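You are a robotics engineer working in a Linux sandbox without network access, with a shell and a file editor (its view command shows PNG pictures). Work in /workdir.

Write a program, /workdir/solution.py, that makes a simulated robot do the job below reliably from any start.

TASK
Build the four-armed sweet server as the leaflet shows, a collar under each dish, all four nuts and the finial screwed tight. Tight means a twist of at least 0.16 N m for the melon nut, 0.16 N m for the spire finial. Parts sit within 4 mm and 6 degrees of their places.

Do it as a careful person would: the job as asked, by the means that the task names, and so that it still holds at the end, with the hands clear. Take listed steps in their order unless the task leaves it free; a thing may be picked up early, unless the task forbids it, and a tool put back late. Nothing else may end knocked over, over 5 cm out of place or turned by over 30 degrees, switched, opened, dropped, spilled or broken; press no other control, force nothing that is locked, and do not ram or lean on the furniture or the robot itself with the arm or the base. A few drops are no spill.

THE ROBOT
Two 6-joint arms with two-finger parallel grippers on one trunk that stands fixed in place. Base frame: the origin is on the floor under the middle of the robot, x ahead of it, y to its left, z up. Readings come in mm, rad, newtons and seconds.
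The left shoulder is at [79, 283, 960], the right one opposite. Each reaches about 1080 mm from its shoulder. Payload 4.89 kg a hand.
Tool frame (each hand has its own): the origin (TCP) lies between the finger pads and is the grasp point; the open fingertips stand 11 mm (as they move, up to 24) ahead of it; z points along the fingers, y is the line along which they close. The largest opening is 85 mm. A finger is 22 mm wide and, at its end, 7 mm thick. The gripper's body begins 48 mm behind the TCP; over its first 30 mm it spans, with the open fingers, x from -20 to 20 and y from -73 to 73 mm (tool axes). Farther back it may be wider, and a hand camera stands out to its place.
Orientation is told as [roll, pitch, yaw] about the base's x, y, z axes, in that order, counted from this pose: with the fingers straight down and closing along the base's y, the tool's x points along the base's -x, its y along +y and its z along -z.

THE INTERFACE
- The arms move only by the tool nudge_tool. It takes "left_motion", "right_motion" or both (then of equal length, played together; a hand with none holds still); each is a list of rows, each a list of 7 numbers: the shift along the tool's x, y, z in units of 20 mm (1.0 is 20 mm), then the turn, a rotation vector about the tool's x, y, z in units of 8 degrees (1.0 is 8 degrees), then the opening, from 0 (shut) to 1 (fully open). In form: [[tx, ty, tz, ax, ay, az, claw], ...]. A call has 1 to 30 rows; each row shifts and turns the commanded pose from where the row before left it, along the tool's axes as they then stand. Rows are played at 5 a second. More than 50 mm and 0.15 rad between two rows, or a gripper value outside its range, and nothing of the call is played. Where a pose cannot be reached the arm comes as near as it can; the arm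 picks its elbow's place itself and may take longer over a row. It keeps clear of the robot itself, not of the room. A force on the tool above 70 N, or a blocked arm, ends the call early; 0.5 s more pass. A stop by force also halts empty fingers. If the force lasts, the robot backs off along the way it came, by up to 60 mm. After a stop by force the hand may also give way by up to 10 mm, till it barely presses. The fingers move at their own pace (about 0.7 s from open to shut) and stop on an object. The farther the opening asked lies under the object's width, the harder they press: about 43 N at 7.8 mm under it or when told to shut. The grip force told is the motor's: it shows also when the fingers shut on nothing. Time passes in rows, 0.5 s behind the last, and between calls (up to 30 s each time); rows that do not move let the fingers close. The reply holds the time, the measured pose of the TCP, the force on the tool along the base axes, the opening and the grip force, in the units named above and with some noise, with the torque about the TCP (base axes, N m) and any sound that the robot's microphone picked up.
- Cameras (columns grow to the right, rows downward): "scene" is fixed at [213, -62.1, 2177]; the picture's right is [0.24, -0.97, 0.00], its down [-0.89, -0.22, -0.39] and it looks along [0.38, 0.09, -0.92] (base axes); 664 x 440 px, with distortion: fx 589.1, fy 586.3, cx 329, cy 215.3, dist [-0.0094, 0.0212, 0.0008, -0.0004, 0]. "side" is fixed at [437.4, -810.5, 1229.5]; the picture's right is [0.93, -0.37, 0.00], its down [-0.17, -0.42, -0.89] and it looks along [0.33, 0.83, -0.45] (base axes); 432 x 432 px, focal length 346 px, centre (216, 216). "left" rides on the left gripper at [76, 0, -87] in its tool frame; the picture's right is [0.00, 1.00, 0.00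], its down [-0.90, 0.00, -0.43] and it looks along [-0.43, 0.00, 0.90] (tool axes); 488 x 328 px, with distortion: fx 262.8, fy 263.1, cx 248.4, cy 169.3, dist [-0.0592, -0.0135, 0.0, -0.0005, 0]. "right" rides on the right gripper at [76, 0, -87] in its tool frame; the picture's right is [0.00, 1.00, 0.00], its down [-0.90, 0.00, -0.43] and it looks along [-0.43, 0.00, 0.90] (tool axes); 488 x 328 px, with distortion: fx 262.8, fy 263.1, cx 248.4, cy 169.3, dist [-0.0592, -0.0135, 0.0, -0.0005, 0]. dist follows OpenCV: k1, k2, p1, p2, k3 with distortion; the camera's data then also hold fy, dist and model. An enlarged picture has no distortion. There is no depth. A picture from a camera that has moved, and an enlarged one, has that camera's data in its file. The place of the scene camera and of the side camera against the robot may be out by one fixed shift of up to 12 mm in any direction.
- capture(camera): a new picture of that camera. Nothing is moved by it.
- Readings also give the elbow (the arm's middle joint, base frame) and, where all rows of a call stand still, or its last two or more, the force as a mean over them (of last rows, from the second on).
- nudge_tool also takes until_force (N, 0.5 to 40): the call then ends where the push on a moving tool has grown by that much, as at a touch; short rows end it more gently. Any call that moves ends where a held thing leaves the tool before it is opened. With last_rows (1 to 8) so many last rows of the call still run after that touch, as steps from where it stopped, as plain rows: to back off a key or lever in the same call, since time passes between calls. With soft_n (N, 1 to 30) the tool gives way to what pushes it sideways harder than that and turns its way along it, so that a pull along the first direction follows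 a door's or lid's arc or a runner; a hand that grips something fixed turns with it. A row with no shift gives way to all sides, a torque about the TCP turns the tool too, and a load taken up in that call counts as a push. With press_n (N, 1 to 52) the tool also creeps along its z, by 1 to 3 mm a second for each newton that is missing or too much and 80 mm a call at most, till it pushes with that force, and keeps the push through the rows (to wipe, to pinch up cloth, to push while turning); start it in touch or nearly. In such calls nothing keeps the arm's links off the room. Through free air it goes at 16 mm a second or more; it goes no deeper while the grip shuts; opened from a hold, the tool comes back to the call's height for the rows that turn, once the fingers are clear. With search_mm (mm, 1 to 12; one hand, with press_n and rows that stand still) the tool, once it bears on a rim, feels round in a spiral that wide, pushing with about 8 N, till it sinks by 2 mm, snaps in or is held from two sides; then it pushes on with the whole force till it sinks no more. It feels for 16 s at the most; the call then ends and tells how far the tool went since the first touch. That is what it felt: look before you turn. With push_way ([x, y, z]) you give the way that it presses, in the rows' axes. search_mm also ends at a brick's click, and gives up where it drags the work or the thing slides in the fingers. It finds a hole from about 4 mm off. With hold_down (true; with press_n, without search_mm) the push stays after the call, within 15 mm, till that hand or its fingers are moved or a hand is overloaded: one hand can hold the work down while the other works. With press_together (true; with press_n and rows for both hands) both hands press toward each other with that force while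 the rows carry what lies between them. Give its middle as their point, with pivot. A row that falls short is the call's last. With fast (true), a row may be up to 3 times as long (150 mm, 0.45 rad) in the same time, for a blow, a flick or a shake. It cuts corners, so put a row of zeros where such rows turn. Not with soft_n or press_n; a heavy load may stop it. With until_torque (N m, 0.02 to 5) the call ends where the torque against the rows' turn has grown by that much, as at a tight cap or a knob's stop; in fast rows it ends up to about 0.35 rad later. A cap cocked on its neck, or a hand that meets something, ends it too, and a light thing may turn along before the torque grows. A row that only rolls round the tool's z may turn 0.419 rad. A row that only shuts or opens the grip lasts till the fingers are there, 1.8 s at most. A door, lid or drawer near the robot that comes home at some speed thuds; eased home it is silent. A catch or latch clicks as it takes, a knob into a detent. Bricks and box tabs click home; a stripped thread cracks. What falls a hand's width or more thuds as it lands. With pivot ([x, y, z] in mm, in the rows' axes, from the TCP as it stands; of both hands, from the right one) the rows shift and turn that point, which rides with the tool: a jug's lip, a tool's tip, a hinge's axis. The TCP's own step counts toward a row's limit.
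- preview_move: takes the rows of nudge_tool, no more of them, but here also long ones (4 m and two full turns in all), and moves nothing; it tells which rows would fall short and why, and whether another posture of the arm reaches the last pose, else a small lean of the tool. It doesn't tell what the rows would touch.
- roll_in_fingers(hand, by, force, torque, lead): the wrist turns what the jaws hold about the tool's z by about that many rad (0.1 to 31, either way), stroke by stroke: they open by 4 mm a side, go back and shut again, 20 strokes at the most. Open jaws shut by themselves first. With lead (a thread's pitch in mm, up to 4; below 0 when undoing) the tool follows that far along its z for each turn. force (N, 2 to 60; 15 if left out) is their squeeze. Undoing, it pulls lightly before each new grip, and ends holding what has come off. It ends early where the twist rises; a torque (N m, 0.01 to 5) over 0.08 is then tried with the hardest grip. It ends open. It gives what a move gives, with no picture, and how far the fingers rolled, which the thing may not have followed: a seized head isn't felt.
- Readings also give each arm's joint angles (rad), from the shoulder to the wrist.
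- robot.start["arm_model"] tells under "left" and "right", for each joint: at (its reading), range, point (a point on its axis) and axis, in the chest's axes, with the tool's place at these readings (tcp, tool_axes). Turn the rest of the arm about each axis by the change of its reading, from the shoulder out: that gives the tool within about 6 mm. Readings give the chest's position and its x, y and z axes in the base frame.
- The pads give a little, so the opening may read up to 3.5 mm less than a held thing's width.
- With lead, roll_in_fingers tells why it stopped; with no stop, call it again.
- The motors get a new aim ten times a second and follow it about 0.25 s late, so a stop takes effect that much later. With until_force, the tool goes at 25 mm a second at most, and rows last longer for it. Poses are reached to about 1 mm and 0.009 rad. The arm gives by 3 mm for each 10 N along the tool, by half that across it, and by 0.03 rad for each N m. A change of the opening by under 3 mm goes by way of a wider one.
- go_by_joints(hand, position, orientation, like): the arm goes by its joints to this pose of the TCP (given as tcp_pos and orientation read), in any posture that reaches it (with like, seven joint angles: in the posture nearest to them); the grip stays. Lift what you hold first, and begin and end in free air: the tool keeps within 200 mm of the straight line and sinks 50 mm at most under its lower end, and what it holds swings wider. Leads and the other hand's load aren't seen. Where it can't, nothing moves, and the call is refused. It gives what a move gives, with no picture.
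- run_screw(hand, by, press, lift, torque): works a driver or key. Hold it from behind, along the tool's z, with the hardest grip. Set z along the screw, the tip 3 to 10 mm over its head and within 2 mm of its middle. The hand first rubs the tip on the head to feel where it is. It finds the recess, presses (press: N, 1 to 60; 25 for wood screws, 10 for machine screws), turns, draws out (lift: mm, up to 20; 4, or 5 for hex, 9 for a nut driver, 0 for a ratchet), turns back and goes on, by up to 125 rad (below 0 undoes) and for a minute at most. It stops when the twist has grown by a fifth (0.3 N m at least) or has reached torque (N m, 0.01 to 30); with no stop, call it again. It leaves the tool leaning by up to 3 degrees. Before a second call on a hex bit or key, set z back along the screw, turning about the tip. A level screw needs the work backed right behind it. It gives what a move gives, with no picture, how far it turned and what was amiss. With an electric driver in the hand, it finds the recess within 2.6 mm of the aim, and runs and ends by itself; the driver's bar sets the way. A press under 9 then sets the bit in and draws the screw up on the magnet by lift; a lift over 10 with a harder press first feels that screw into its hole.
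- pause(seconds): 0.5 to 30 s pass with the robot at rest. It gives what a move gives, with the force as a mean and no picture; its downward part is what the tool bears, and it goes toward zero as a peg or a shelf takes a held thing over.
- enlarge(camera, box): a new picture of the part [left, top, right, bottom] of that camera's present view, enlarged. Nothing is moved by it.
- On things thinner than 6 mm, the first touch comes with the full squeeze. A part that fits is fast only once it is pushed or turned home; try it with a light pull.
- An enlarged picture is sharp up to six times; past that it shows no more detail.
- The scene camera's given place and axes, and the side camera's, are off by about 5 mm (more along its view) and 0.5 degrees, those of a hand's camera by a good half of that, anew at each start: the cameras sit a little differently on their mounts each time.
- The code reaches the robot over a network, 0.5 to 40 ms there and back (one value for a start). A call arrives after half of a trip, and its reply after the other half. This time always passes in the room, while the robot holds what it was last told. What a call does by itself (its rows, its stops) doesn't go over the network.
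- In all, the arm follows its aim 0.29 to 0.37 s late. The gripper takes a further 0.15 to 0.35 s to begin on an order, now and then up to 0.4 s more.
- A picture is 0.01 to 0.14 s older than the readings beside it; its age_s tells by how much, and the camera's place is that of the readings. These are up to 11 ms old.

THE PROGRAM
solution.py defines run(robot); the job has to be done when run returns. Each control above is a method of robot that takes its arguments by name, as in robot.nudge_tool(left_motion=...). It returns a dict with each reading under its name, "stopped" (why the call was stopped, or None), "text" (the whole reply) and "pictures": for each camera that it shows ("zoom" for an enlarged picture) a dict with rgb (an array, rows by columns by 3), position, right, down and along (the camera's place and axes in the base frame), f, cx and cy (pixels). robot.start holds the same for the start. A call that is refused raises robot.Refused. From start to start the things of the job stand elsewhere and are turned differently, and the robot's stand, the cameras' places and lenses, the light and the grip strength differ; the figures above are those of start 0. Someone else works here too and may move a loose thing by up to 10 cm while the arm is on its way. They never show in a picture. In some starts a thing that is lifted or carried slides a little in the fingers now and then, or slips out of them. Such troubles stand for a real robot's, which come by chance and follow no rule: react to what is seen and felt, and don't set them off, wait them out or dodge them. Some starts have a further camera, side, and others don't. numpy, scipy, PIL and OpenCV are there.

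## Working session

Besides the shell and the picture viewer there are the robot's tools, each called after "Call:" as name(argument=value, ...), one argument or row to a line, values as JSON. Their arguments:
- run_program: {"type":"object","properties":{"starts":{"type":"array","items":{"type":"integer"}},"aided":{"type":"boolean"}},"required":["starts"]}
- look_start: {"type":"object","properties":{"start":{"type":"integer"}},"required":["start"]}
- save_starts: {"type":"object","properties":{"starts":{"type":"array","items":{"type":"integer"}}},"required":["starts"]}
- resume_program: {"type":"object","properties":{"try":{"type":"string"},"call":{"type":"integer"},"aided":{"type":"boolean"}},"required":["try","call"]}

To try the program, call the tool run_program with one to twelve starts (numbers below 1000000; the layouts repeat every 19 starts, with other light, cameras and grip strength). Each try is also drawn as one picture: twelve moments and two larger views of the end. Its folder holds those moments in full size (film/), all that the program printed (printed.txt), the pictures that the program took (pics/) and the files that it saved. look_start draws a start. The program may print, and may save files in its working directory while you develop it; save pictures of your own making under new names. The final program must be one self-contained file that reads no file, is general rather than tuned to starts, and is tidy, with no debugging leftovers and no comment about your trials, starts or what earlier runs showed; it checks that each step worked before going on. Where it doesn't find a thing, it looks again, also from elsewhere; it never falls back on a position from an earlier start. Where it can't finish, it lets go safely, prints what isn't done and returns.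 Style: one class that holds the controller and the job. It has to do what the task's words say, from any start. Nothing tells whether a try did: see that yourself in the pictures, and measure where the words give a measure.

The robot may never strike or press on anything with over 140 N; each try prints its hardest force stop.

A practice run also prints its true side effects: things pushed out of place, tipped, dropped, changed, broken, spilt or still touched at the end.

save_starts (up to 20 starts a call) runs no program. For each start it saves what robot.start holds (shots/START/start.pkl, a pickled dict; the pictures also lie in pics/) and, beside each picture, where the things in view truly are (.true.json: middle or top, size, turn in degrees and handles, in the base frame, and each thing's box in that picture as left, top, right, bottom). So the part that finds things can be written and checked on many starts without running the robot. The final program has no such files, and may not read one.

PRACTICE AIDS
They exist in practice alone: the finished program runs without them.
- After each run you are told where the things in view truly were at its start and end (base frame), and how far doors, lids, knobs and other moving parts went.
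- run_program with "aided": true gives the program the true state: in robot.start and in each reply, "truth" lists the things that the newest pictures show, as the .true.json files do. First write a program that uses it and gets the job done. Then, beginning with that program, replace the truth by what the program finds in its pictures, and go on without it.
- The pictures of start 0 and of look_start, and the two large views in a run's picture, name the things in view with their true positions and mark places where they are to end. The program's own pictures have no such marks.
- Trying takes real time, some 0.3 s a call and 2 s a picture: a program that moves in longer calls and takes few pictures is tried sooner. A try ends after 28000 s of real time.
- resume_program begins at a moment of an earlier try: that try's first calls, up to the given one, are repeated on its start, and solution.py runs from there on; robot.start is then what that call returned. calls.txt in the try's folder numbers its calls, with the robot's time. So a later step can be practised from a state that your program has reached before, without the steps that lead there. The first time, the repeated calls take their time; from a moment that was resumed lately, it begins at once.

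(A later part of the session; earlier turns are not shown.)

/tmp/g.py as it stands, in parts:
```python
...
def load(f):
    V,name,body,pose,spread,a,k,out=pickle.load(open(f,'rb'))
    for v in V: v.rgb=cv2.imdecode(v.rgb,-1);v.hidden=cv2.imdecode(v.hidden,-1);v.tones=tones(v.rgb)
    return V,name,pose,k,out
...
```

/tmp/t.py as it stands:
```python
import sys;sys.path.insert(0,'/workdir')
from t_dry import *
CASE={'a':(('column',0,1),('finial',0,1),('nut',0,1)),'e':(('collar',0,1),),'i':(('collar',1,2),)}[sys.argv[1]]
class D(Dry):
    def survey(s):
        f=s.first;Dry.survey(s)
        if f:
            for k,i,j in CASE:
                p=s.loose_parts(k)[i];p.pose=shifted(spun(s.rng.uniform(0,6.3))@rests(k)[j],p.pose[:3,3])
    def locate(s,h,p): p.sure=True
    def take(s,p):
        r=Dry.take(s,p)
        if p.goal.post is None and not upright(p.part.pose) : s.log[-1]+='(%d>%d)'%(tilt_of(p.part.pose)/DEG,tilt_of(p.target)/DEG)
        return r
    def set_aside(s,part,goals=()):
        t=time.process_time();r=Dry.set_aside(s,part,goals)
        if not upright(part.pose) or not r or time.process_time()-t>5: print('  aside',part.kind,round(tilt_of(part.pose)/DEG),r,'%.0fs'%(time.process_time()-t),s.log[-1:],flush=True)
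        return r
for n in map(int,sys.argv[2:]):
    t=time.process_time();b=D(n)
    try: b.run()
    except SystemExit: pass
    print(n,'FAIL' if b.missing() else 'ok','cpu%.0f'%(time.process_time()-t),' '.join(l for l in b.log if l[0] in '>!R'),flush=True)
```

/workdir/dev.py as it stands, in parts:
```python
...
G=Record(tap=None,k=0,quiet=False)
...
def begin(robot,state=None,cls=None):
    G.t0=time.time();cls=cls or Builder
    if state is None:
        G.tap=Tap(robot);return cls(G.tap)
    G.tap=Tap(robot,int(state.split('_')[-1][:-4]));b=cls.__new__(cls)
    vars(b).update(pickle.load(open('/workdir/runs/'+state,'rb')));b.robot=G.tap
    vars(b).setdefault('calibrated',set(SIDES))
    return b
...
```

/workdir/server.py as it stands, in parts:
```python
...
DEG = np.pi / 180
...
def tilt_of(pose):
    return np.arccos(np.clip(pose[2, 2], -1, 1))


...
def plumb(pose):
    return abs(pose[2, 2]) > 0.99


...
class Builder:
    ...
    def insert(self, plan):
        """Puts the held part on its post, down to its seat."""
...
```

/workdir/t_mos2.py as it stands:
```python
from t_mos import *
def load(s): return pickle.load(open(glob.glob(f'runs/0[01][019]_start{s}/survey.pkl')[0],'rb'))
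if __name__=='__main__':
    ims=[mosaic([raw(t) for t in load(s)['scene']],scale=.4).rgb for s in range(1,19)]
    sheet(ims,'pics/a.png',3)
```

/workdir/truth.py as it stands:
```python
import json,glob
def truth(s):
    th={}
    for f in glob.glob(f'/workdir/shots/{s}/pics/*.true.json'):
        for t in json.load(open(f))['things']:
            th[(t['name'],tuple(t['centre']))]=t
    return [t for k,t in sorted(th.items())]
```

```bash
cd /workdir && python - <<'EOF'
from dbg import *
for n in range(19):
    e,lf,F=pickle.load(open(f'shots/{n}/found.pkl','rb'))
    print(n,[(f.kind,round(tilt_of(f.pose)/DEG)) for f in F if not plumb(f.pose)])
EOF
```

```text
0 []
1 []
2 []
3 []
4 []
5 []
6 [('arm', 84)]
7 []
8 []
9 []
10 []
11 []
12 []
13 []
14 []
15 [('arm', 84)]
16 []
17 []
18 [('arm', 84)]
```

```bash
cd /workdir
time (seq 0 18 | OMP_NUM_THREADS=1 timeout 560 xargs -P2 -n1 python t_find.py 2>&1 | cut -c1-200)
```

```text
1 19s [ 562. -899.  839.] 22 off [-3.29 11.27] max 5.1 bas1.84 lar1.44 sma1.34 rac1.69 col1.95 arm1.81 col1.89 fin1.52 nut1.85
0 25s [ 573. -899.  839.] 22 off [8.65 2.16] max 1.9 bas1.73 lar1.62 sma1.55 rac1.58 col1.93 arm1.91 col1.89 fin1.84 nut1.83
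2 19s [ 553. -899.  839.] 22 off [-13.89   3.14] max 5.4 bas1.69 lar1.56 sma1.41 rac1.56 col1.96 arm1.83 col1.91 fin1.93 nut1.84
3 26s [ 611. -899.  839.] 22 off [-5.4  -2.81] max 1.4 bas1.77 lar1.45 sma1.35 rac1.60 col1.89 arm1.84 col1.80 fin1.75 nut1.80
4 23s [ 573. -899.  839.] 22 off [6.26 5.92] max 2.4 bas1.71 lar1.47 sma1.60 rac1.54 col1.93 arm1.70 col1.89 fin1.81 nut1.83
5 20s [ 564. -899.  839.] 22 off [-2.93  7.01] max 2.8 bas1.70 lar1.41 sma1.59 rac1.60 col1.82 arm1.89 col1.90 fin1.94 nut1.84
6 21s [ 609. -899.  839.] 22 off [-8.39 -4.63] max 4.9 bas1.62 lar1.49 sma1.47 rac1.58 col1.89 arm1.70 col1.91 fin1.84 nut1.88
7 20s [ 587. -899.  839.] 22 off [14.03 -9.24] max 6.1 bas1.59 lar1.50 sma1.39 rac1.70 col1.94 arm1.94 col1.90 fin1.94 nut1.75
8 19s [ 617. -899.  839.] 22 off [-4.17  1.61] max 5.6 bas1.74 lar1.42 sma1.62 rac1.65 col1.89 arm1.88 col1.86 fin1.51 nut1.77
9 18s [ 575. -899.  839.] 22 off [5.8  1.18] max 2.0 bas1.85 lar1.33 sma1.44 rac1.46 col1.97 arm1.77 col1.86 fin1.40 nut1.83
10 26s [ 573. -899.  839.] 22 off [  7.22 -15.74] max 5.8 bas1.69 lar1.50 sma1.55 rac1.57 col1.93 arm1.73 col1.92 fin1.89 nut1.85
11 19s [ 572. -899.  839.] 22 off [0.47 0.41] max 6.8 bas1.83 lar1.39 sma1.59 rac1.43 col1.92 arm1.86 col1.84 fin1.43 nut1.84
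13 18s [ 567. -899.  839.] 22 off [-0.64 -2.36] max 1.5 bas1.84 lar1.43 sma1.54 rac1.67 col1.82 arm1.85 col1.90 fin1.84 nut1.80
12 20s [ 570. -899.  839.] 22 off [ 1.05 -9.2 ] max 3.3 bas1.77 lar1.46 sma1.42 rac1.69 col1.91 arm1.81 col1.85 fin1.50 nut1.84
15 21s [ 568. -899.  839.] 22 off [1.39 6.3 ] max 3.3 bas1.72 lar1.43 sma1.47 rac1.68 col1.91 arm1.76 col1.94 fin1.44 nut1.75
14 22s [ 567. -899.  839.] 22 off [-3.63 -4.84] max 4.9 bas1.64 lar1.42 sma1.53 rac1.59 col1.93 arm1.52 col1.88 fin1.79 nut1.62
16 21s [ 560. -899.  839.] 22 off [-8.02 -1.01] max 5.5 bas1.66 lar1.60 sma1.33 rac1.64 col1.88 arm1.88 col1.89 fin1.49 nut1.79
17 21s [ 563. -899.  839.] 22 off [-2.93  1.6 ] max 2.7 bas1.67 lar1.41 sma1.58 rac1.56 col1.81 arm1.37 col1.91 fin1.78 nut1.70
18 22s [ 576. -899.  839.] 22 off [ 7.83 -1.81] max 1.2 bas1.87 lar1.44 sma1.32 rac1.60 col1.70 arm1.68 col1.61 fin1.85 nut1.76
real	3m46.265s
user	6m56.613s
sys	0m6.347s
```

```bash
cd /workdir && cat > solution.py <<'EOF'
import sys; sys.path.insert(0,'/workdir')
from dev import *
def run(robot):
    b=begin(robot)
    b.run()
    print('wall',round(time.time()-G.t0))
EOF
cp solution.py plain_dev.py; rm -rf /tmp/src_039; cp -r src /tmp/src_039; df -h /workdir | tail -1
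```

```text
/dev/vda        252G  4.6G   77G   6% /
```

Call:
run_program(
  starts=[39,40,41,43],
)

```text
start 39: the program ran to its end; ended at 1483 s after 958 calls; force stops 0; side effects: none; picture: runs/039_start39/film.png
truly, at the start (base frame, mm): sweet server base middle [799.0, -149.0, 825.0], turned -97.0 degrees; scroll arm middle [966.0, -268.0, 764.0], turned 19.0 degrees; leaf collar middle [749.0, 7.0, 745.0], turned -81.0 degrees; small sweet dish middle [890.0, 237.0, 750.0], turned 85.0 degrees; scroll arm middle [726.0, -419.0, 764.0], turned -178.0 degrees; leaf collar middle [801.0, 356.0, 745.0], turned -77.0 degrees; small sweet dish middle [644.0, 258.0, 750.0], turned 95.0 degrees; scroll arm middle [852.0, -526.0, 764.0], turned 91.0 degrees; leaf collar middle [741.0, 167.0, 745.0], turned -52.0 degrees; small sweet dish middle [655.0, 11.0, 750.0], turned -27.0 degrees; scroll arm middle [981.0, -575.0, 764.0], turned -57.0 degrees; leaf collar middle [906.0, -75.0, 745.0], turned 8.0 degrees; small sweet dish middle [926.0, 22.0, 750.0], turned 58.0 degrees; flanged column middle [663.0, -110.0, 777.0], turned 107.0 degrees; leaf collar middle [977.0, -139.0, 745.0], turned -25.0 degrees; large sweet dish middle [712.0, -669.0, 750.0], turned -115.0 degrees
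truly, at the end (base frame, mm): sweet server base middle [759.0, -46.0, 825.0], turned -114.0 degrees; scroll arm middle [824.0, -76.0, 808.0], turned -24.0 degrees; leaf collar middle [654.0, 1.0, 817.0], turned -66.0 degrees; small sweet dish middle [711.0, -152.0, 832.0], turned 85.0 degrees; scroll arm middle [695.0, -17.0, 808.0], turned 156.0 degrees; leaf collar middle [759.0, -46.0, 895.0], turned -106.0 degrees; small sweet dish middle [866.0, -94.0, 832.0], turned 65.0 degrees; scroll arm middle [789.0, 18.0, 808.0], turned 66.0 degrees; leaf collar middle [807.0, 58.0, 817.0], turned -52.0 degrees; small sweet dish middle [808.0, 60.0, 832.0], turned 34.0 degrees; scroll arm middle [730.0, -111.0, 808.0], turned -114.0 degrees; leaf collar middle [865.0, -94.0, 817.0], turned 8.0 degrees; small sweet dish middle [654.0, 1.0, 832.0], turned 29.0 degrees; flanged column middle [759.0, -46.0, 852.0], turned 127.0 degrees; leaf collar middle [711.0, -152.0, 817.0], turned -25.0 degrees; large sweet dish middle [760.0, -47.0, 909.0], turned -69.0 degrees
#958 The sweet server is built.
wall 2569

start 40: the program ran to its end; ended at 918 s after 562 calls; force stops 0; side effects: ss arm0 is still touched; picture: runs/039_start40/film.png
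truly, at the start (base frame, mm): sweet server base middle [918.0, -42.0, 825.0], turned -6.0 degrees; scroll arm middle [978.0, -404.0, 764.0], turned -106.0 degrees; leaf collar middle [732.0, 141.0, 745.0], turned 1.0 degrees; small sweet dish middle [784.0, 376.0, 750.0], turned -93.0 degrees; scroll arm middle [906.0, -498.0, 764.0], turned 81.0 degrees; leaf collar middle [920.0, 334.0, 745.0], turned 91.0 degrees; small sweet dish middle [666.0, 413.0, 750.0], turned -176.0 degrees; scroll arm middle [845.0, -462.0, 764.0], turned -97.0 degrees; leaf collar middle [854.0, 463.0, 745.0], turned -131.0 degrees; small sweet dish middle [620.0, 127.0, 750.0], turned -101.0 degrees; scroll arm middle [610.0, -385.0, 764.0], turned -89.0 degrees; leaf collar middle [807.0, 292.0, 745.0], turned 92.0 degrees; small sweet dish middle [905.0, 211.0, 750.0], turned 64.0 degrees; flanged column middle [761.0, -128.0, 777.0], turned -64.0 degrees; leaf collar middle [918.0, 85.0, 745.0], turned -58.0 degrees; large sweet dish middle [723.0, -385.0, 750.0], turned -22.0 degrees
truly, at the end (base frame, mm): sweet server base middle [820.0, -89.0, 825.0], turned -84.0 degrees; scroll arm middle [827.0, -160.0, 836.0], turned -84.0 degrees; leaf collar middle [732.0, 141.0, 745.0], turned 1.0 degrees; small sweet dish middle [784.0, 376.0, 750.0], turned -93.0 degrees; scroll arm middle [922.0, -418.0, 764.0], turned 59.0 degrees; leaf collar middle [920.0, 334.0, 745.0], turned 91.0 degrees; small sweet dish middle [666.0, 413.0, 750.0], turned -176.0 degrees; scroll arm middle [749.0, -97.0, 808.0], turned -174.0 degrees; leaf collar middle [854.0, 463.0, 745.0], turned -131.0 degrees; small sweet dish middle [620.0, 127.0, 750.0], turned -101.0 degrees; scroll arm middle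 [812.0, -19.0, 808.0], turned 96.0 degrees; leaf collar middle [807.0, 292.0, 745.0], turned 92.0 degrees; small sweet dish middle [905.0, 211.0, 750.0], turned 64.0 degrees; flanged column middle [1013.0, -262.0, 777.0], turned -79.0 degrees; leaf collar middle [918.0, 85.0, 745.0], turned -58.0 degrees; large sweet dish middle [723.0, -385.0, 750.0], turned -22.0 degrees
#58 Setback: the right camera lost sight of a nut
#264 Setback: the arm doesn't sit where it belongs
#298 Setback: the arm isn't where it was
#332 Setback: the arm isn't where it was
#366 Setback: the arm isn't where it was
#480 Setback: the right arm was stopped: it touches something
#509 Setback: the arm isn't where it was
#532 Setback: the right hand met something: stopped in row 2 (right hand): the force on the tool changed by as much as was asked; the commanded pose now lies on the row's line
#559 Setback: the arm has slid in the fingers
#560 Setback: no spot to put the arm down
#561 Setback: no spot to put the arm down
#562 The hands aren't clear: no spot to put the arm down
#562 Not done, still to be mounted: 2 x arm, 1 x column, 4 x collar, 4 x small dish, 4 x nut, 1 x collar, 1 x large dish, 1 x finial
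wall 1278

start 41: the program ran to its end; ended at 1477 s after 992 calls; force stops 0; side effects: none; picture: runs/039_start41/film.png
truly, at the start (base frame, mm): sweet server base middle [740.0, 21.0, 825.0], turned -161.0 degrees; scroll arm middle [758.0, -136.0, 764.0], turned 1.0 degrees; leaf collar middle [666.0, 298.0, 745.0], turned 104.0 degrees; small sweet dish middle [836.0, 263.0, 750.0], turned -51.0 degrees; scroll arm middle [1017.0, -396.0, 764.0], turned -72.0 degrees; leaf collar middle [946.0, 136.0, 745.0], turned 159.0 degrees; small sweet dish middle [901.0, 37.0, 750.0], turned -92.0 degrees; scroll arm middle [929.0, -281.0, 764.0], turned -121.0 degrees; leaf collar middle [745.0, 379.0, 745.0], turned -43.0 degrees; small sweet dish middle [698.0, 218.0, 750.0], turned 179.0 degrees; scroll arm middle [937.0, -407.0, 764.0], turned -87.0 degrees; leaf collar middle [869.0, 405.0, 745.0], turned 110.0 degrees; small sweet dish middle [982.0, 407.0, 750.0], turned 78.0 degrees; flanged column middle [796.0, -242.0, 777.0], turned 102.0 degrees; leaf collar middle [995.0, 20.0, 745.0], turned -53.0 degrees; large sweet dish middle [722.0, -411.0, 750.0], turned -80.0 degrees
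truly, at the end (base frame, mm): sweet server base middle [726.0, 45.0, 825.0], turned -137.0 degrees; scroll arm middle [775.0, -7.0, 808.0], turned -47.0 degrees; leaf collar middle [642.0, -35.0, 817.0], turned 74.0 degrees; small sweet dish middle [641.0, -34.0, 832.0], turned -37.0 degrees; scroll arm middle [778.0, 93.0, 808.0], turned 43.0 degrees; leaf collar middle [647.0, 129.0, 817.0], turned 159.0 degrees; small sweet dish middle [646.0, 130.0, 832.0], turned -47.0 degrees; scroll arm middle [674.0, -4.0, 808.0], turned -137.0 degrees; leaf collar middle [806.0, -39.0, 817.0], turned -75.0 degrees; small sweet dish middle [810.0, 124.0, 832.0], turned -135.0 degrees; scroll arm middle [678.0, 97.0, 808.0], turned 133.0 degrees; leaf collar middle [726.0, 45.0, 895.0], turned 80.0 degrees; small sweet dish middle [805.0, -40.0, 832.0], turned 63.0 degrees; flanged column middle [726.0, 45.0, 852.0], turned 133.0 degrees; leaf collar middle [810.0, 124.0, 817.0], turned -37.0 degrees; large sweet dish middle [726.0, 45.0, 910.0], turned -36.0 degrees
#418 Setback: the small dish isn't where it was
#992 The sweet server is built.
wall 2657

start 43: the program ran to its end; ended at 1439 s after 930 calls; force stops 0; side effects: none; picture: runs/039_start43/film.png
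truly, at the start (base frame, mm): sweet server base middle [783.0, -127.0, 825.0], turned -95.0 degrees; scroll arm middle [962.0, -378.0, 764.0], turned 107.0 degrees; leaf collar middle [886.0, 174.0, 745.0], turned 171.0 degrees; small sweet dish middle [786.0, 168.0, 750.0], turned -12.0 degrees; scroll arm middle [793.0, -267.0, 764.0], turned 16.0 degrees; leaf collar middle [1055.0, 257.0, 745.0], turned -176.0 degrees; small sweet dish middle [695.0, 400.0, 750.0], turned -64.0 degrees; scroll arm middle [940.0, -279.0, 764.0], turned -1.0 degrees; leaf collar middle [666.0, 214.0, 745.0], turned 141.0 degrees; small sweet dish middle [907.0, 22.0, 750.0], turned 11.0 degrees; scroll arm middle [898.0, -419.0, 764.0], turned -90.0 degrees; leaf collar middle [684.0, 15.0, 745.0], turned -30.0 degrees; small sweet dish middle [841.0, 319.0, 750.0], turned -97.0 degrees; flanged column middle [645.0, -138.0, 777.0], turned -106.0 degrees; leaf collar middle [634.0, 117.0, 745.0], turned 158.0 degrees; large sweet dish middle [647.0, -569.0, 750.0], turned 93.0 degrees
truly, at the end (base frame, mm): sweet server base middle [748.0, -85.0, 825.0], turned -92.0 degrees; scroll arm middle [751.0, -14.0, 808.0], turned 88.0 degrees; leaf collar middle [744.0, -200.0, 817.0], turned 141.0 degrees; small sweet dish middle [752.0, 32.0, 832.0], turned -41.0 degrees; scroll arm middle [677.0, -82.0, 808.0], turned 178.0 degrees; leaf collar middle [748.0, -85.0, 895.0], turned 154.0 degrees; small sweet dish middle [864.0, -89.0, 832.0], turned -78.0 degrees; scroll arm middle [820.0, -87.0, 808.0], turned -2.0 degrees; leaf collar middle [864.0, -89.0, 817.0], turned 142.0 degrees; small sweet dish middle [633.0, -81.0, 832.0], turned -18.0 degrees; scroll arm middle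 [746.0, -156.0, 808.0], turned -92.0 degrees; leaf collar middle [752.0, 31.0, 817.0], turned -25.0 degrees; small sweet dish middle [744.0, -201.0, 832.0], turned -156.0 degrees; flanged column middle [749.0, -85.0, 852.0], turned -143.0 degrees; leaf collar middle [633.0, -82.0, 817.0], turned 143.0 degrees; large sweet dish middle [748.0, -85.0, 910.0], turned 137.0 degrees
#264 Setback: the collar isn't between the fingers
#930 The sweet server is built.
wall 2683
```

```bash
cd /workdir; grep -n -E '^\*\*|Setback|^==|survey' runs/039_start40/log.txt | cut -c1-220 | head -70
```

```text
5:== act call 19 t 8 wall 69
34:== act call 47 t 74 wall 124
47:!! Setback: the right camera lost sight of a nut
50:  survey 60 [('large dish', [721.0, -379.0], 0, 1.13)]
51:== act call 75 t 96 wall 164
83:== act call 106 t 147 wall 206
104:== act call 126 t 177 wall 240
128:== act call 145 t 209 wall 273
139:== act call 155 t 234 wall 297
140:== act call 155 t 234 wall 297
173:** arm on 1 right #186 wall 351
174:== act call 186 t 282 wall 351
209:** arm on 2 right #219 wall 401
210:== act call 219 t 324 wall 401
214:== act call 222 t 328 wall 405
263:!! Setback: the arm doesn't sit where it belongs
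266:  #282 nudg l t406 w518 [ 560.7  429.9 1008.4] F[ 0.2  0.2 -0.4] g84.9 travel<survey 
267:  #283 go_b l t407 w519 [ 560.6  429.7 1009.2] F[ 0.2  0.2 -0.9] g84.9 travel<survey 
268:  #285 nudg l t412 w527 [ 557.7  129.1 1008. ] F[-0.4 -0.9  0.6] g84.9 travel<survey 
269:  #286 go_b l t413 w528 [ 559.7  129.9 1009. ] F[-0.1 -0.6  0.3] g84.9 travel<survey 
270:  #288 nudg l t426 w547 [ 780.8  429.6 1012.6] F[-0.2  0.8  0.3] g84.9 travel<survey 
271:  #289 go_b l t427 w548 [ 779.9  430.  1009.6] F[ 0.4 -0.5  0.7] g84.9 travel<survey 
272:  #291 nudg l t434 w558 [ 780.7  130.5 1009.5] F[-0.3  0.2  0.2] g84.9 travel<survey 
273:  #292 go_b l t434 w559 [ 779.6  130.  1009.3] F[0.1 0.4 0.3] g84.9 travel<survey 
274:  survey 266 [('large dish', [723.0, -386.0], 0, 1.11), ('column', [1013.0, -264.0], 0, 1.81), ('arm', [809.0, -122.0], 1, 1.08)]
275:== act call 293 t 434 wall 569
283:!! Setback: the arm isn't where it was
286:  #316 nudg l t484 w643 [ 558.9  430.  1010.3] F[0.5 0.3 0. ] g84.9 travel<survey 
287:  #317 go_b l t485 w644 [ 559.6  430.5 1009.1] F[-0.4  0.4  0.4] g84.9 travel<survey 
288:  #319 nudg l t491 w654 [ 560.3  127.7 1009.7] F[-0.6 -0.7  0.1] g84.9 travel<survey 
289:  #320 go_b l t492 w655 [ 560.2  130.1 1010.1] F[-0.4  0.4 -0.5] g84.9 travel<survey 
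290:  #322 nudg l t503 w671 [ 781.2  431.5 1008.4] F[0.  0.8 0.6] g84.9 travel<survey 
291:  #323 go_b l t504 w672 [ 779.8  429.9 1009.4] F[-0.9 -0.6  0.1] g84.9 travel<survey 
292:  #325 nudg l t511 w683 [ 778.3  130.6 1010.7] F[-0.1  0.3 -0.4] g84.9 travel<survey 
293:  #326 go_b l t512 w684 [ 779.9  129.8 1009.6] F[-0.5 -0.8  0.3] g84.9 travel<survey 
294:  survey 300 [('large dish', [723.0, -386.0], 0, 1.11), ('arm', [810.0, -122.0], 2, 1.02)]
295:== act call 327 t 512 wall 691
303:!! Setback: the arm isn't where it was
306:  #350 nudg l t563 w766 [ 560.8  429.7 1010.2] F[ 0.2  0.6 -0.2] g84.9 travel<survey 
307:  #351 go_b l t564 w767 [ 560.3  430.6 1009.2] F[-1.   0.1 -0.4] g84.9 travel<survey 
308:  #353 nudg l t570 w776 [ 558.6  128.4 1010.4] F[-0.4 -0.1 -0.2] g84.9 travel<survey 
309:  #354 go_b l t571 w777 [ 559.9  130.1 1009.3] F[-0.4 -0.7 -0.1] g84.9 travel<survey 
310:  #356 nudg l t582 w794 [ 779.2  430.7 1008.6] F[-0.5  0.  -1.2] g84.9 travel<survey 
311:  #357 go_b l t583 w795 [ 779.5  430.  1010.1] F[ 0.4 -0.1  1.1] g84.9 travel<survey 
312:  #359 nudg l t591 w807 [ 779.7  131.5 1006. ] F[-0.4 -0.8 -0.9] g84.9 travel<survey 
313:  #360 go_b l t592 w808 [ 780.5  129.7 1009.3] F[ 0.2 -0.4  0.3] g84.9 travel<survey 
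314:  survey 334 [('large dish', [723.0, -386.0], 0, 1.11), ('arm', [809.0, -123.0], 1, 1.02)]
315:== act call 361 t 592 wall 816
323:!! Setback: the arm isn't where it was
326:  #384 nudg l t646 w889 [ 560.1  427.8 1008.9] F[-0.6  0.1  0.6] g84.9 travel<survey 
327:  #385 go_b l t647 w890 [ 559.6  429.9 1009.1] F[0.  1.  0.7] g84.9 travel<survey 
328:  #387 nudg l t654 w899 [ 560.4  130.7 1012.4] F[ 0.2 -0.4  0.2] g84.9 travel<survey 
329:  #388 go_b l t655 w900 [ 559.8  130.2 1009.9] F[ 1.   0.8 -0.1] g84.9 travel<survey 
330:  #390 nudg l t666 w915 [ 779.7  429.5 1008.6] F[ 0.3  0.  -1. ] g84.9 travel<survey 
331:  #391 go_b l t667 w916 [ 779.3  430.1 1009.3] F[ 0.5  1.  -0.1] g84.9 travel<survey 
332:  #393 nudg l t675 w926 [ 780.   130.5 1010.6] F[ 0.2  0.4 -0.4] g84.9 travel<survey 
333:  #394 go_b l t676 w927 [ 780.1  129.9 1009.5] F[-0.8 -0.1 -0.3] g84.9 travel<survey 
334:  survey 368 [('large dish', [723.0, -386.0], 0, 1.11), ('arm', [1244.0, 120.0], 1, 1.0)]
335:== act call 395 t 676 wall 935
420:!! Setback: the right arm was stopped: it touches something
432:  survey 491 [('large dish', [723.0, -386.0], 0, 1.1), ('arm', [829.0, -113.0], 1, 1.55)]
433:== act call 506 t 818 wall 1124
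439:!! Setback: the arm isn't where it was
442:  survey 511 [('large dish', [723.0, -386.0], 0, 1.12), ('arm', [829.0, -113.0], 1, 1.56)]
443:== act call 526 t 847 wall 1178
452:!! Setback: the right hand met something: stopped in row 2 (right hand): the force on the tool changed by as much as was asked; the commanded pose now lies on the row's line, as far along as the tool got
455:  survey 534 [('large dish', [723.0, -386.0], 0, 1.11)]
456:== act call 549 t 884 wall 1237
469:!! Setback: the arm has slid in the fingers
471:!! Setback: no spot to put the arm down
```

View /workdir/runs/039_start40/film.png

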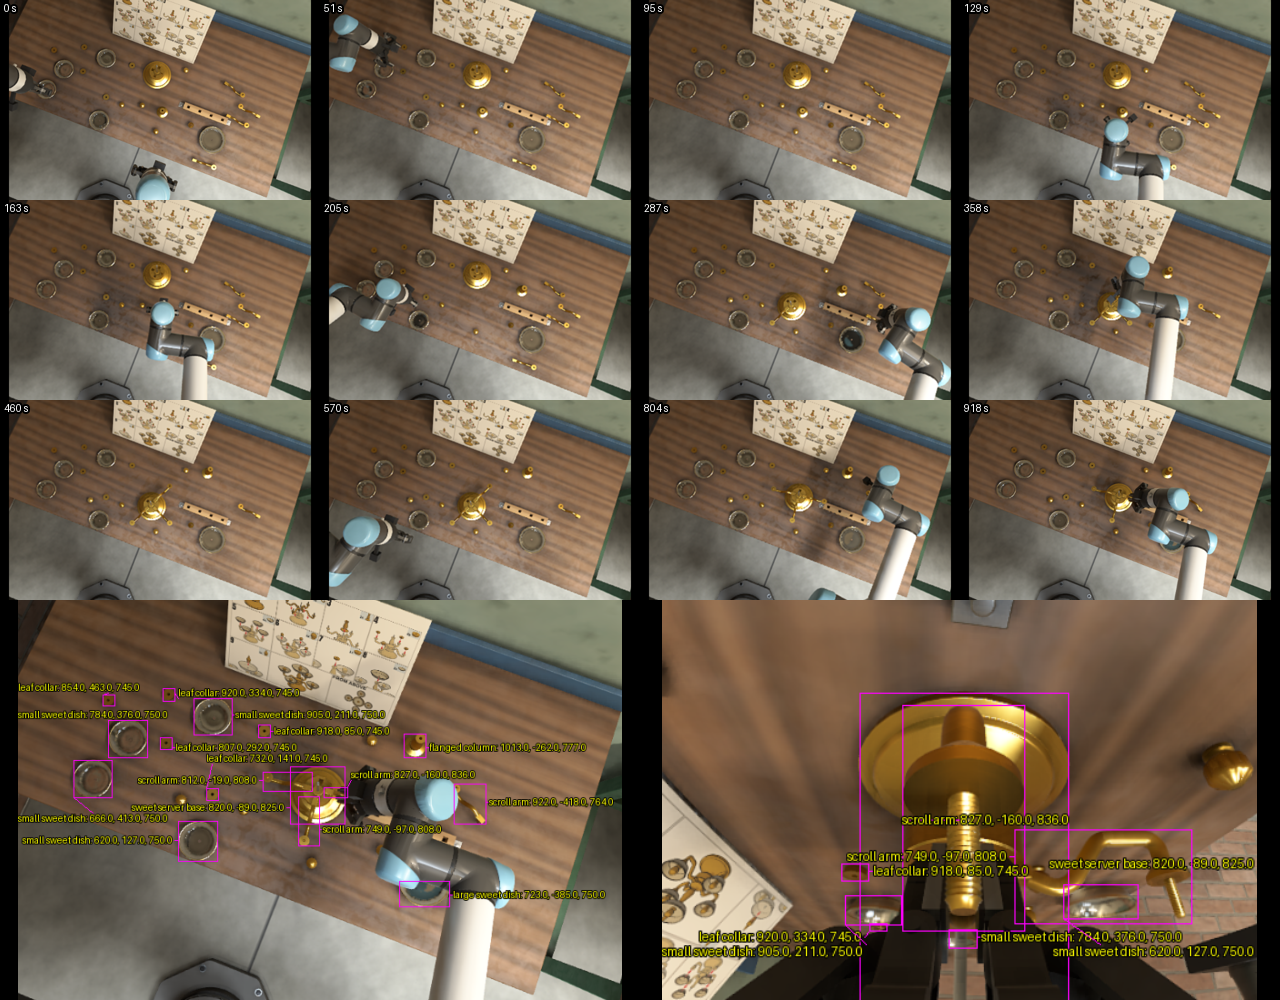

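```bash
cd /workdir && sed -n '214,263p;275,283p;335,350p;405,420p;433,472p' runs/039_start40/log.txt | cut -c1-190
```

```text
== act call 222 t 328 wall 405
  #223 nudg r t334 w411 [ 977.1 -405.1  840.2] F[-0.6 -0.3 -0.2] g18.5 travel<take 
  #224 go_b r t335 w411 [ 977.5 -406.1  840.4] F[-0.7 -0.1 -0.5] g18.5 travel<take 
  fit51 #225 locate arm 0.87 d [-0.15  0.16  0.53] w [-1.8  0.1 -0.1]
  #226 nudg r t338 w414 [ 981. -392.  788.] F[ 0.2  0.9 -0.5] g18.5 go_gently<take 
  #227 go_b r t339 w415 [ 981.7 -390.8  781.9] F[ 0.2  0.  -0.3] g18.5 take<mount 
  #228 nudg r t341 w417 [ 981.7 -391.   781.9] F[-0.1 -0.7 -0.8] g9.9 set_fingers<grip 
  #229 nudg r t342 w419 [ 981.2 -391.7  810.9] F[-0.9  0.2 -1. ] g9.9 go_gently<take 
  fit52 #230 measure_grip arm 0.93 d [ 0.17 -0.22  0.64] w [-1.   2.1 -0.1]
  #231 nudg r t346 w424 [823.5 -29.  868.9] F[-0.7  0.3 -1.3] g9.9 travel<measure_post 
  #232 go_b r t347 w425 [823.1 -25.1 871.7] F[ 0.8 -0.2 -1.2] g9.9 travel<measure_post 
  #234 nudg r t350 w430 [ 787.3 -165.1  873.2] F[-0.6  0.5 -0.9] g9.9 travel<measure_post 
  #235 go_b r t351 w431 [ 787.2 -165.2  871. ] F[ 0.4  0.1 -1.9] g9.9 travel<measure_post 
  fit53 #236 measure_post base 0.78 d [ 0.04 -0.12  0.52] w [-0.2 -0.4 -0.5]
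  fit54 #237 measure_grip arm 0.85 d [ 0.58  0.19 -1.04] w [-0.2 -1.8 -0.1]
  #238 nudg r t353 w435 [822.8 -95.9 860.6] F[-0.2  0.4 -1.2] g9.9 travel<line_up 
  #239 go_b r t354 w436 [821.6 -95.9 860.5] F[-0.1 -0.7 -1.5] g9.9 travel<line_up 
  #240 go_b r t355 w437 [821.6 -96.1 850.1] F[ 0.5  0.9 -0.7] g9.9 settle<thread_on 
  #241 go_b r t356 w438 [821.5 -95.  851. ] F[ 0.   0.7 -1.3] g9.9 settle<thread_on 
  #242 go_b r t357 w439 [821.9 -96.1 850.6] F[-0.9  0.9 -1.2] g9.9 settle<thread_on 
  #243 go_b r t358 w440 [821.9 -96.1 850.6] F[-0.5 -0.2 -1. ] g9.9 settle<thread_on 
  #244 go_b r t359 w442 [821.2 -94.9 846.9] F[ 0.2 -0.3 -0.6] g9.9 thread_on<insert 
  #245 go_b r t360 w443 [821.5 -95.8 845.5] F[ 0.  -0.1 -1.7] g9.9 thread_on<insert 
  #246 go_b r t360 w444 [822.1 -95.9 844.4] F[ 2.3 -2.   1.6] g9.9 thread_on<insert 
  #247 nudg r t362 w445 [822.8 -96.1 833.5] F[ 3.7 -1.3  0.5] g9.9 push_home<insert 
  #248 nudg r t364 w447 [822.7 -96.  832.2] F[ 2.  -2.7 -2.2] g9.9 touch_down<push_home stopped in row 5 (right hand): TOUCH
  fit55 #249 measure_grip arm 0.92 d [ 1.33  0.22 -0.93] w [-0.5  1.  -0.1]
!! home 4 3.4 [ 2.  -2.7 -2.2]
  #250 go_b r t365 w450 [822.7 -96.1 832.2] F[-1.2  1.5 -1. ] g9.9 push_home<insert 
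  #251 nudg r t366 w452 [822.6 -96.3 831.8] F[-1.2  0.7  0.4] g9.9 touch_down<push_home stopped in row 7 (right hand): TOUCH
  fit56 #252 measure_grip arm 0.95 d [ 0.09  0.15 -0.38] w [-0.3 -0.6 -0.1]
!! home 7 2.3 [-1.2  0.7  0.4]
  #253 go_b r t368 w454 [822.6 -96.2 831.8] F[-1.4  0.5  0.3] g9.9 push_home<insert 
  #254 nudg r t370 w457 [822.9 -96.2 831. ] F[-0.8 -0.1  2.3] g9.9 touch_down<push_home stopped in row 8 (right hand): TOUCH
  fit57 #255 measure_grip arm 0.91 d [ 0.1  -0.51  0.03] w [0.6 0.9 0.4]
!! home 10 1.9 [-0.8 -0.1  2.3]
  #256 nudg r t371 w459 [822.9 -96.2 831.1] F[0.2 0.1 0. ] g18.3 set_fingers<let_go 
  #257 nudg r t372 w460 [ 835.1 -104.2  889.1] F[-0.1  0.3  0.5] g18.3 let_go<insert 
  fit58 #258 check_seat arm 0.91 d [ 1.27 -0.61  3.14] w [0.9 1.5 0. ]
!! seat arm 0.91 [ 0.8  -0.34  4.63] 1.6
  #259 nudg r t374 w462 [ 836.7 -173.8  891. ] F[-0.4 -0.5  0.1] g18.3 travel<check_seat 
  #260 go_b r t375 w463 [ 835.3 -174.5  889.4] F[ 0.2 -0.5 -0.1] g18.3 travel<check_seat 
  fit59 #261 check_seat arm 0.94 d [1.46 0.09 2.86] w [0.7 2.1 0.2]
!! seat arm 0.94 [0.74 0.14 4.73] 2.0
  #262 nudg r t377 w465 [ 765.5 -244.4  923.3] F[ 0.1  0.4 -0.1] g18.3 travel<check_seat 
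  #263 go_b r t378 w466 [ 765.4 -244.6  924.6] F[-0.3  0.  -0.7] g18.3 travel<check_seat 
  fit60 #264 check_seat arm 0.86 d [1.36 0.05 4.3 ] w [1.  2.4 0.5]
!! seat arm 0.86 [ 0.45 -0.02  6.53] 2.4
act>mount>check_seat>
!! Setback: the arm doesn't sit where it belongs
== act call 293 t 434 wall 569
  #294 nudg l t448 w581 [ 400.1  518.9 1021.1] F[-0.6  0.6  0.7] g84.9 travel<park 
  #295 go_b l t449 w582 [ 399.8  519.8 1019.5] F[ 0.1 -0.1 -0.5] g84.9 travel<park 
  #296 nudg r t454 w586 [ 838.  -133.2  841.2] F[ 0.  -0.2 -0.2] g18.3 travel<take 
  #297 go_b r t454 w586 [ 840.8 -133.5  841.1] F[0.3 0.  1. ] g18.3 travel<take 
  fit61 #298 locate arm 0.01 d [0.07 0.17 0.  ] w [-0.   0.  -0.3]
  fit62 #298 locate arm 0.00 d [ 2.63 -2.27 39.09] w [-21.4 -18.   -0.1]
act>clear_way><genexpr>>set_aside>shift>take>locate>
!! Setback: the arm isn't where it was
== act call 395 t 676 wall 935
  #396 nudg l t688 w942 [ 401.6  518.6 1020.4] F[ 0.2 -1.   0. ] g84.9 travel<park 
  #397 go_b l t689 w944 [ 400.6  519.9 1019.4] F[-0.2  0.4  0. ] g84.9 travel<park 
  #398 nudg r t694 w946 [ 902.9 -505.1  844.1] F[ 0.6  0.  -0.8] g18.3 travel<take 
  #399 go_b r t694 w947 [ 902.2 -503.1  843. ] F[-0.7  0.4  0.3] g18.3 travel<take 
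  fit67 #400 locate arm 0.91 d [ 1.39 -0.24 -0.75] w [-0.2  0.2  0.3]
  #401 nudg r t698 w949 [ 901.9 -510.1  788.8] F[ 0.4  0.5 -0.6] g18.3 go_gently<take 
  #402 go_b r t698 w950 [ 903.4 -510.7  782.6] F[ 1.2 -0.1 -0.3] g18.3 take<mount 
  #403 nudg r t700 w951 [ 903.3 -510.7  782.4] F[0.8 0.2 0.7] g9.8 set_fingers<grip 
  #404 nudg r t702 w952 [ 902.5 -511.3  810.1] F[ 0.  -0.7 -1.4] g9.8 go_gently<take 
  fit68 #405 measure_grip arm 0.90 d [ 0.1  -0.09 -0.38] w [ 0.6 -0.9  0.4]
  #406 nudg r t709 w961 [ 814.4 -146.4  989. ] F[-0.3  0.2 -1.2] g9.8 travel<measure_post 
  #407 nudg r t712 w964 [784.4 -25.7 904.4] F[ 0.1  0.  -2.1] g9.8 travel<measure_post 
  #408 go_b r t713 w965 [786.3 -25.2 906. ] F[ 0.8 -1.  -1.3] g9.8 travel<measure_post 
  #410 nudg r t716 w968 [ 751.7 -165.7  870.7] F[ 0.4 -0.3 -1.1] g9.8 travel<measure_post 
  #411 go_b r t717 w969 [ 751.4 -165.   871.2] F[-0.9 -1.  -0.7] g9.8 travel<measure_post 
  #466 go_b r t768 w1037 [821.2 -94.8 892.2] F[-0.1  0.3 -1.6] g9.8 travel<measure_post 
  #467 nudg r t771 w1040 [820.7 -93.7 957.2] F[ 0.4  0.2 -1.3] g9.8 travel<measure_post 
  #468 go_b r t772 w1041 [821.1 -94.7 956.8] F[ 0.1  1.1 -1.7] g9.8 travel<measure_post 
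  #469 nudg r t774 w1043 [785.3 -25.6 906.1] F[ 1.2  0.4 -1.5] g9.8 travel<measure_post 
  #470 go_b r t775 w1044 [786.9 -25.2 906. ] F[ 0.3  0.1 -1.8] g9.8 travel<measure_post 
  #472 nudg r t778 w1048 [ 752.1 -163.1  870.6] F[-0.1 -0.6 -1. ] g9.8 travel<measure_post 
  #473 go_b r t779 w1048 [ 751.9 -164.9  871.1] F[ 0.2  0.3 -1.6] g9.8 travel<measure_post 
  fit71 #474 measure_post base 0.72 d [-0.14 -0.25 -0.22] w [-0.   0.2 -0.3]
  fit72 #475 measure_grip arm 0.48 d [0.39 0.72 0.5 ] w [0.7 2.8 1.3]
  #476 nudg r t785 w1059 [ 799.  -119.2  949.8] F[-0.1 -0.1 -0.5] g9.3 travel<line_up 
  #477 go_b r t786 w1060 [ 798.3 -119.9  949.8] F[-0.7 -0.5 -1.1] g9.3 travel<line_up 
  #478 nudg r t789 w1063 [822.9 -96.8 918.9] F[-1.2  0.  -1.3] g9.3 travel<line_up 
  #479 go_b r t790 w1064 [822.2 -97.1 919. ] F[ 0.4  0.2 -1.3] g9.3 travel<line_up 
  #480 nudg r t791 w1065 [819.5 -94.4 860.9] F[-6.   3.3  5.3] g9.3 travel<line_up 
act>mount>insert>line_up>travel>
!! Setback: the right arm was stopped: it touches something
== act call 506 t 818 wall 1124
  #507 nudg r t840 w1141 [ 832.6 -147.6  842.9] F[-0.4  0.9  0.4] g17.9 travel<take 
  #508 go_b r t841 w1142 [ 831.8 -145.8  842. ] F[-0.1 -1.   0.8] g17.9 travel<take 
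  fit73 #509 locate arm 0.49 d [ -4.42 -14.04   0.96] w [-0.1  0.5  0.7]
  fit74 #509 locate arm 0.66 d [-5.35 -7.81 29.47] w [-9.5 -0.6 -0.1]
act>clear_way><genexpr>>set_aside>shift>take>locate>
!! Setback: the arm isn't where it was
  #510 nudg r t846 w1150 [ 403.1 -522.2 1017.5] F[0.8 0.  0.7] g17.9 travel<park 
  #511 go_b r t847 w1151 [ 400.1 -520.4 1019.9] F[ 0.5 -0.4 -0.4] g17.9 travel<park 
  survey 511 [('large dish', [723.0, -386.0], 0, 1.12), ('arm', [829.0, -113.0], 1, 1.56)]
== act call 526 t 847 wall 1178
  #527 nudg r t871 w1196 [ 833.  -146.2  844.4] F[-0.7 -0.6 -0.2] g17.9 travel<take 
  #528 go_b r t872 w1197 [ 832.5 -145.8  842.7] F[-1.5 -1.2  1.8] g18.3 travel<take 
  fit75 #529 locate arm 0.31 d [-5.83  5.15  1.05] w [0.3 0.3 0.5]
  fit76 #529 locate arm 0.86 d [-5.31 -0.11 35.85] w [-7.8 -0.6  0.4]
  #530 nudg r t874 w1203 [ 825.8 -135.   873. ] F[-1.3 -0.5  0.3] g17.8 travel<take 
  #531 go_b r t875 w1203 [ 826.  -134.6  874.4] F[0.9 0.1 1.3] g17.8 travel<take 
  #532 nudg r t878 w1206 [ 825.9 -140.4  834.5] F[0.  1.  1.9] g17.8 go_gently<take stopped in row 2 (right hand): TOUCH
act>clear_way><genexpr>>set_aside>shift>take>go_gently>
!! Setback: the right hand met something: stopped in row 2 (right hand): the force on the tool changed by as much as was asked; the commanded pose now lies on the row's line, as far along as
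  #533 nudg r t883 w1210 [ 403.9 -521.  1021.5] F[-0.3  0.9  0.2] g17.8 travel<park 
  #534 go_b r t884 w1211 [ 400.1 -519.8 1019.5] F[-1.1 -0.6  0.7] g17.8 travel<park 
  survey 534 [('large dish', [723.0, -386.0], 0, 1.11)]
== act call 549 t 884 wall 1237
  #550 nudg r t899 w1250 [ 831.1 -181.3  870.2] F[-0.1  0.1  0.8] g17.8 travel<take 
  #551 go_b r t900 w1252 [ 832.1 -180.9  869. ] F[-1.2 -0.5  0.7] g17.8 travel<take 
  fit77 #552 locate arm 0.67 d [-1.93  1.27 -0.61] w [ 1.1 -0.7 -0.7]
  fit78 #552 locate arm 0.64 d [-2.44  5.81 29.2 ] w [ 6.3  0.1 -0.8]
  #553 nudg r t903 w1256 [ 828.8 -182.3  868.1] F[ 0.2 -0.2 -0.1] g17.8 travel<take 
  #554 go_b r t904 w1257 [ 828.7 -182.3  868.1] F[-0.1  0.8 -0.4] g17.8 travel<take 
  #555 nudg r t906 w1259 [ 825.6 -153.2  823.1] F[ 0.4  0.4 -0.7] g17.8 go_gently<take 
  #556 go_b r t908 w1260 [ 826.  -151.1  816.7] F[ 0.9 -0.5  0. ] g17.8 take<shift 
  #557 nudg r t909 w1262 [ 826.2 -151.1  816.7] F[ 1.1  0.5 -0.3] g9.3 set_fingers<grip 
  #558 nudg r t911 w1264 [ 825.9 -150.7  844.5] F[ 1.4  0.4 -1.7] g9.3 go_gently<take 
  fit79 #559 measure_grip arm 0.47 d [-0.02 -0.    0.68] w [0.  0.4 0.4]
act>clear_way><genexpr>>set_aside>shift>take>measure_grip>
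!! Setback: the arm has slid in the fingers
  #560 nudg r t915 w1273 [ 826.1 -150.8  845.3] F[-0.7  0.1 -1. ] g9.3 back_off<run 
!! Setback: no spot to put the arm down
  #561 nudg r t916 w1275 [ 826.1 -150.8  845.3] F[-0.3 -0.1 -1.3] g9.3 back_off<run 
```

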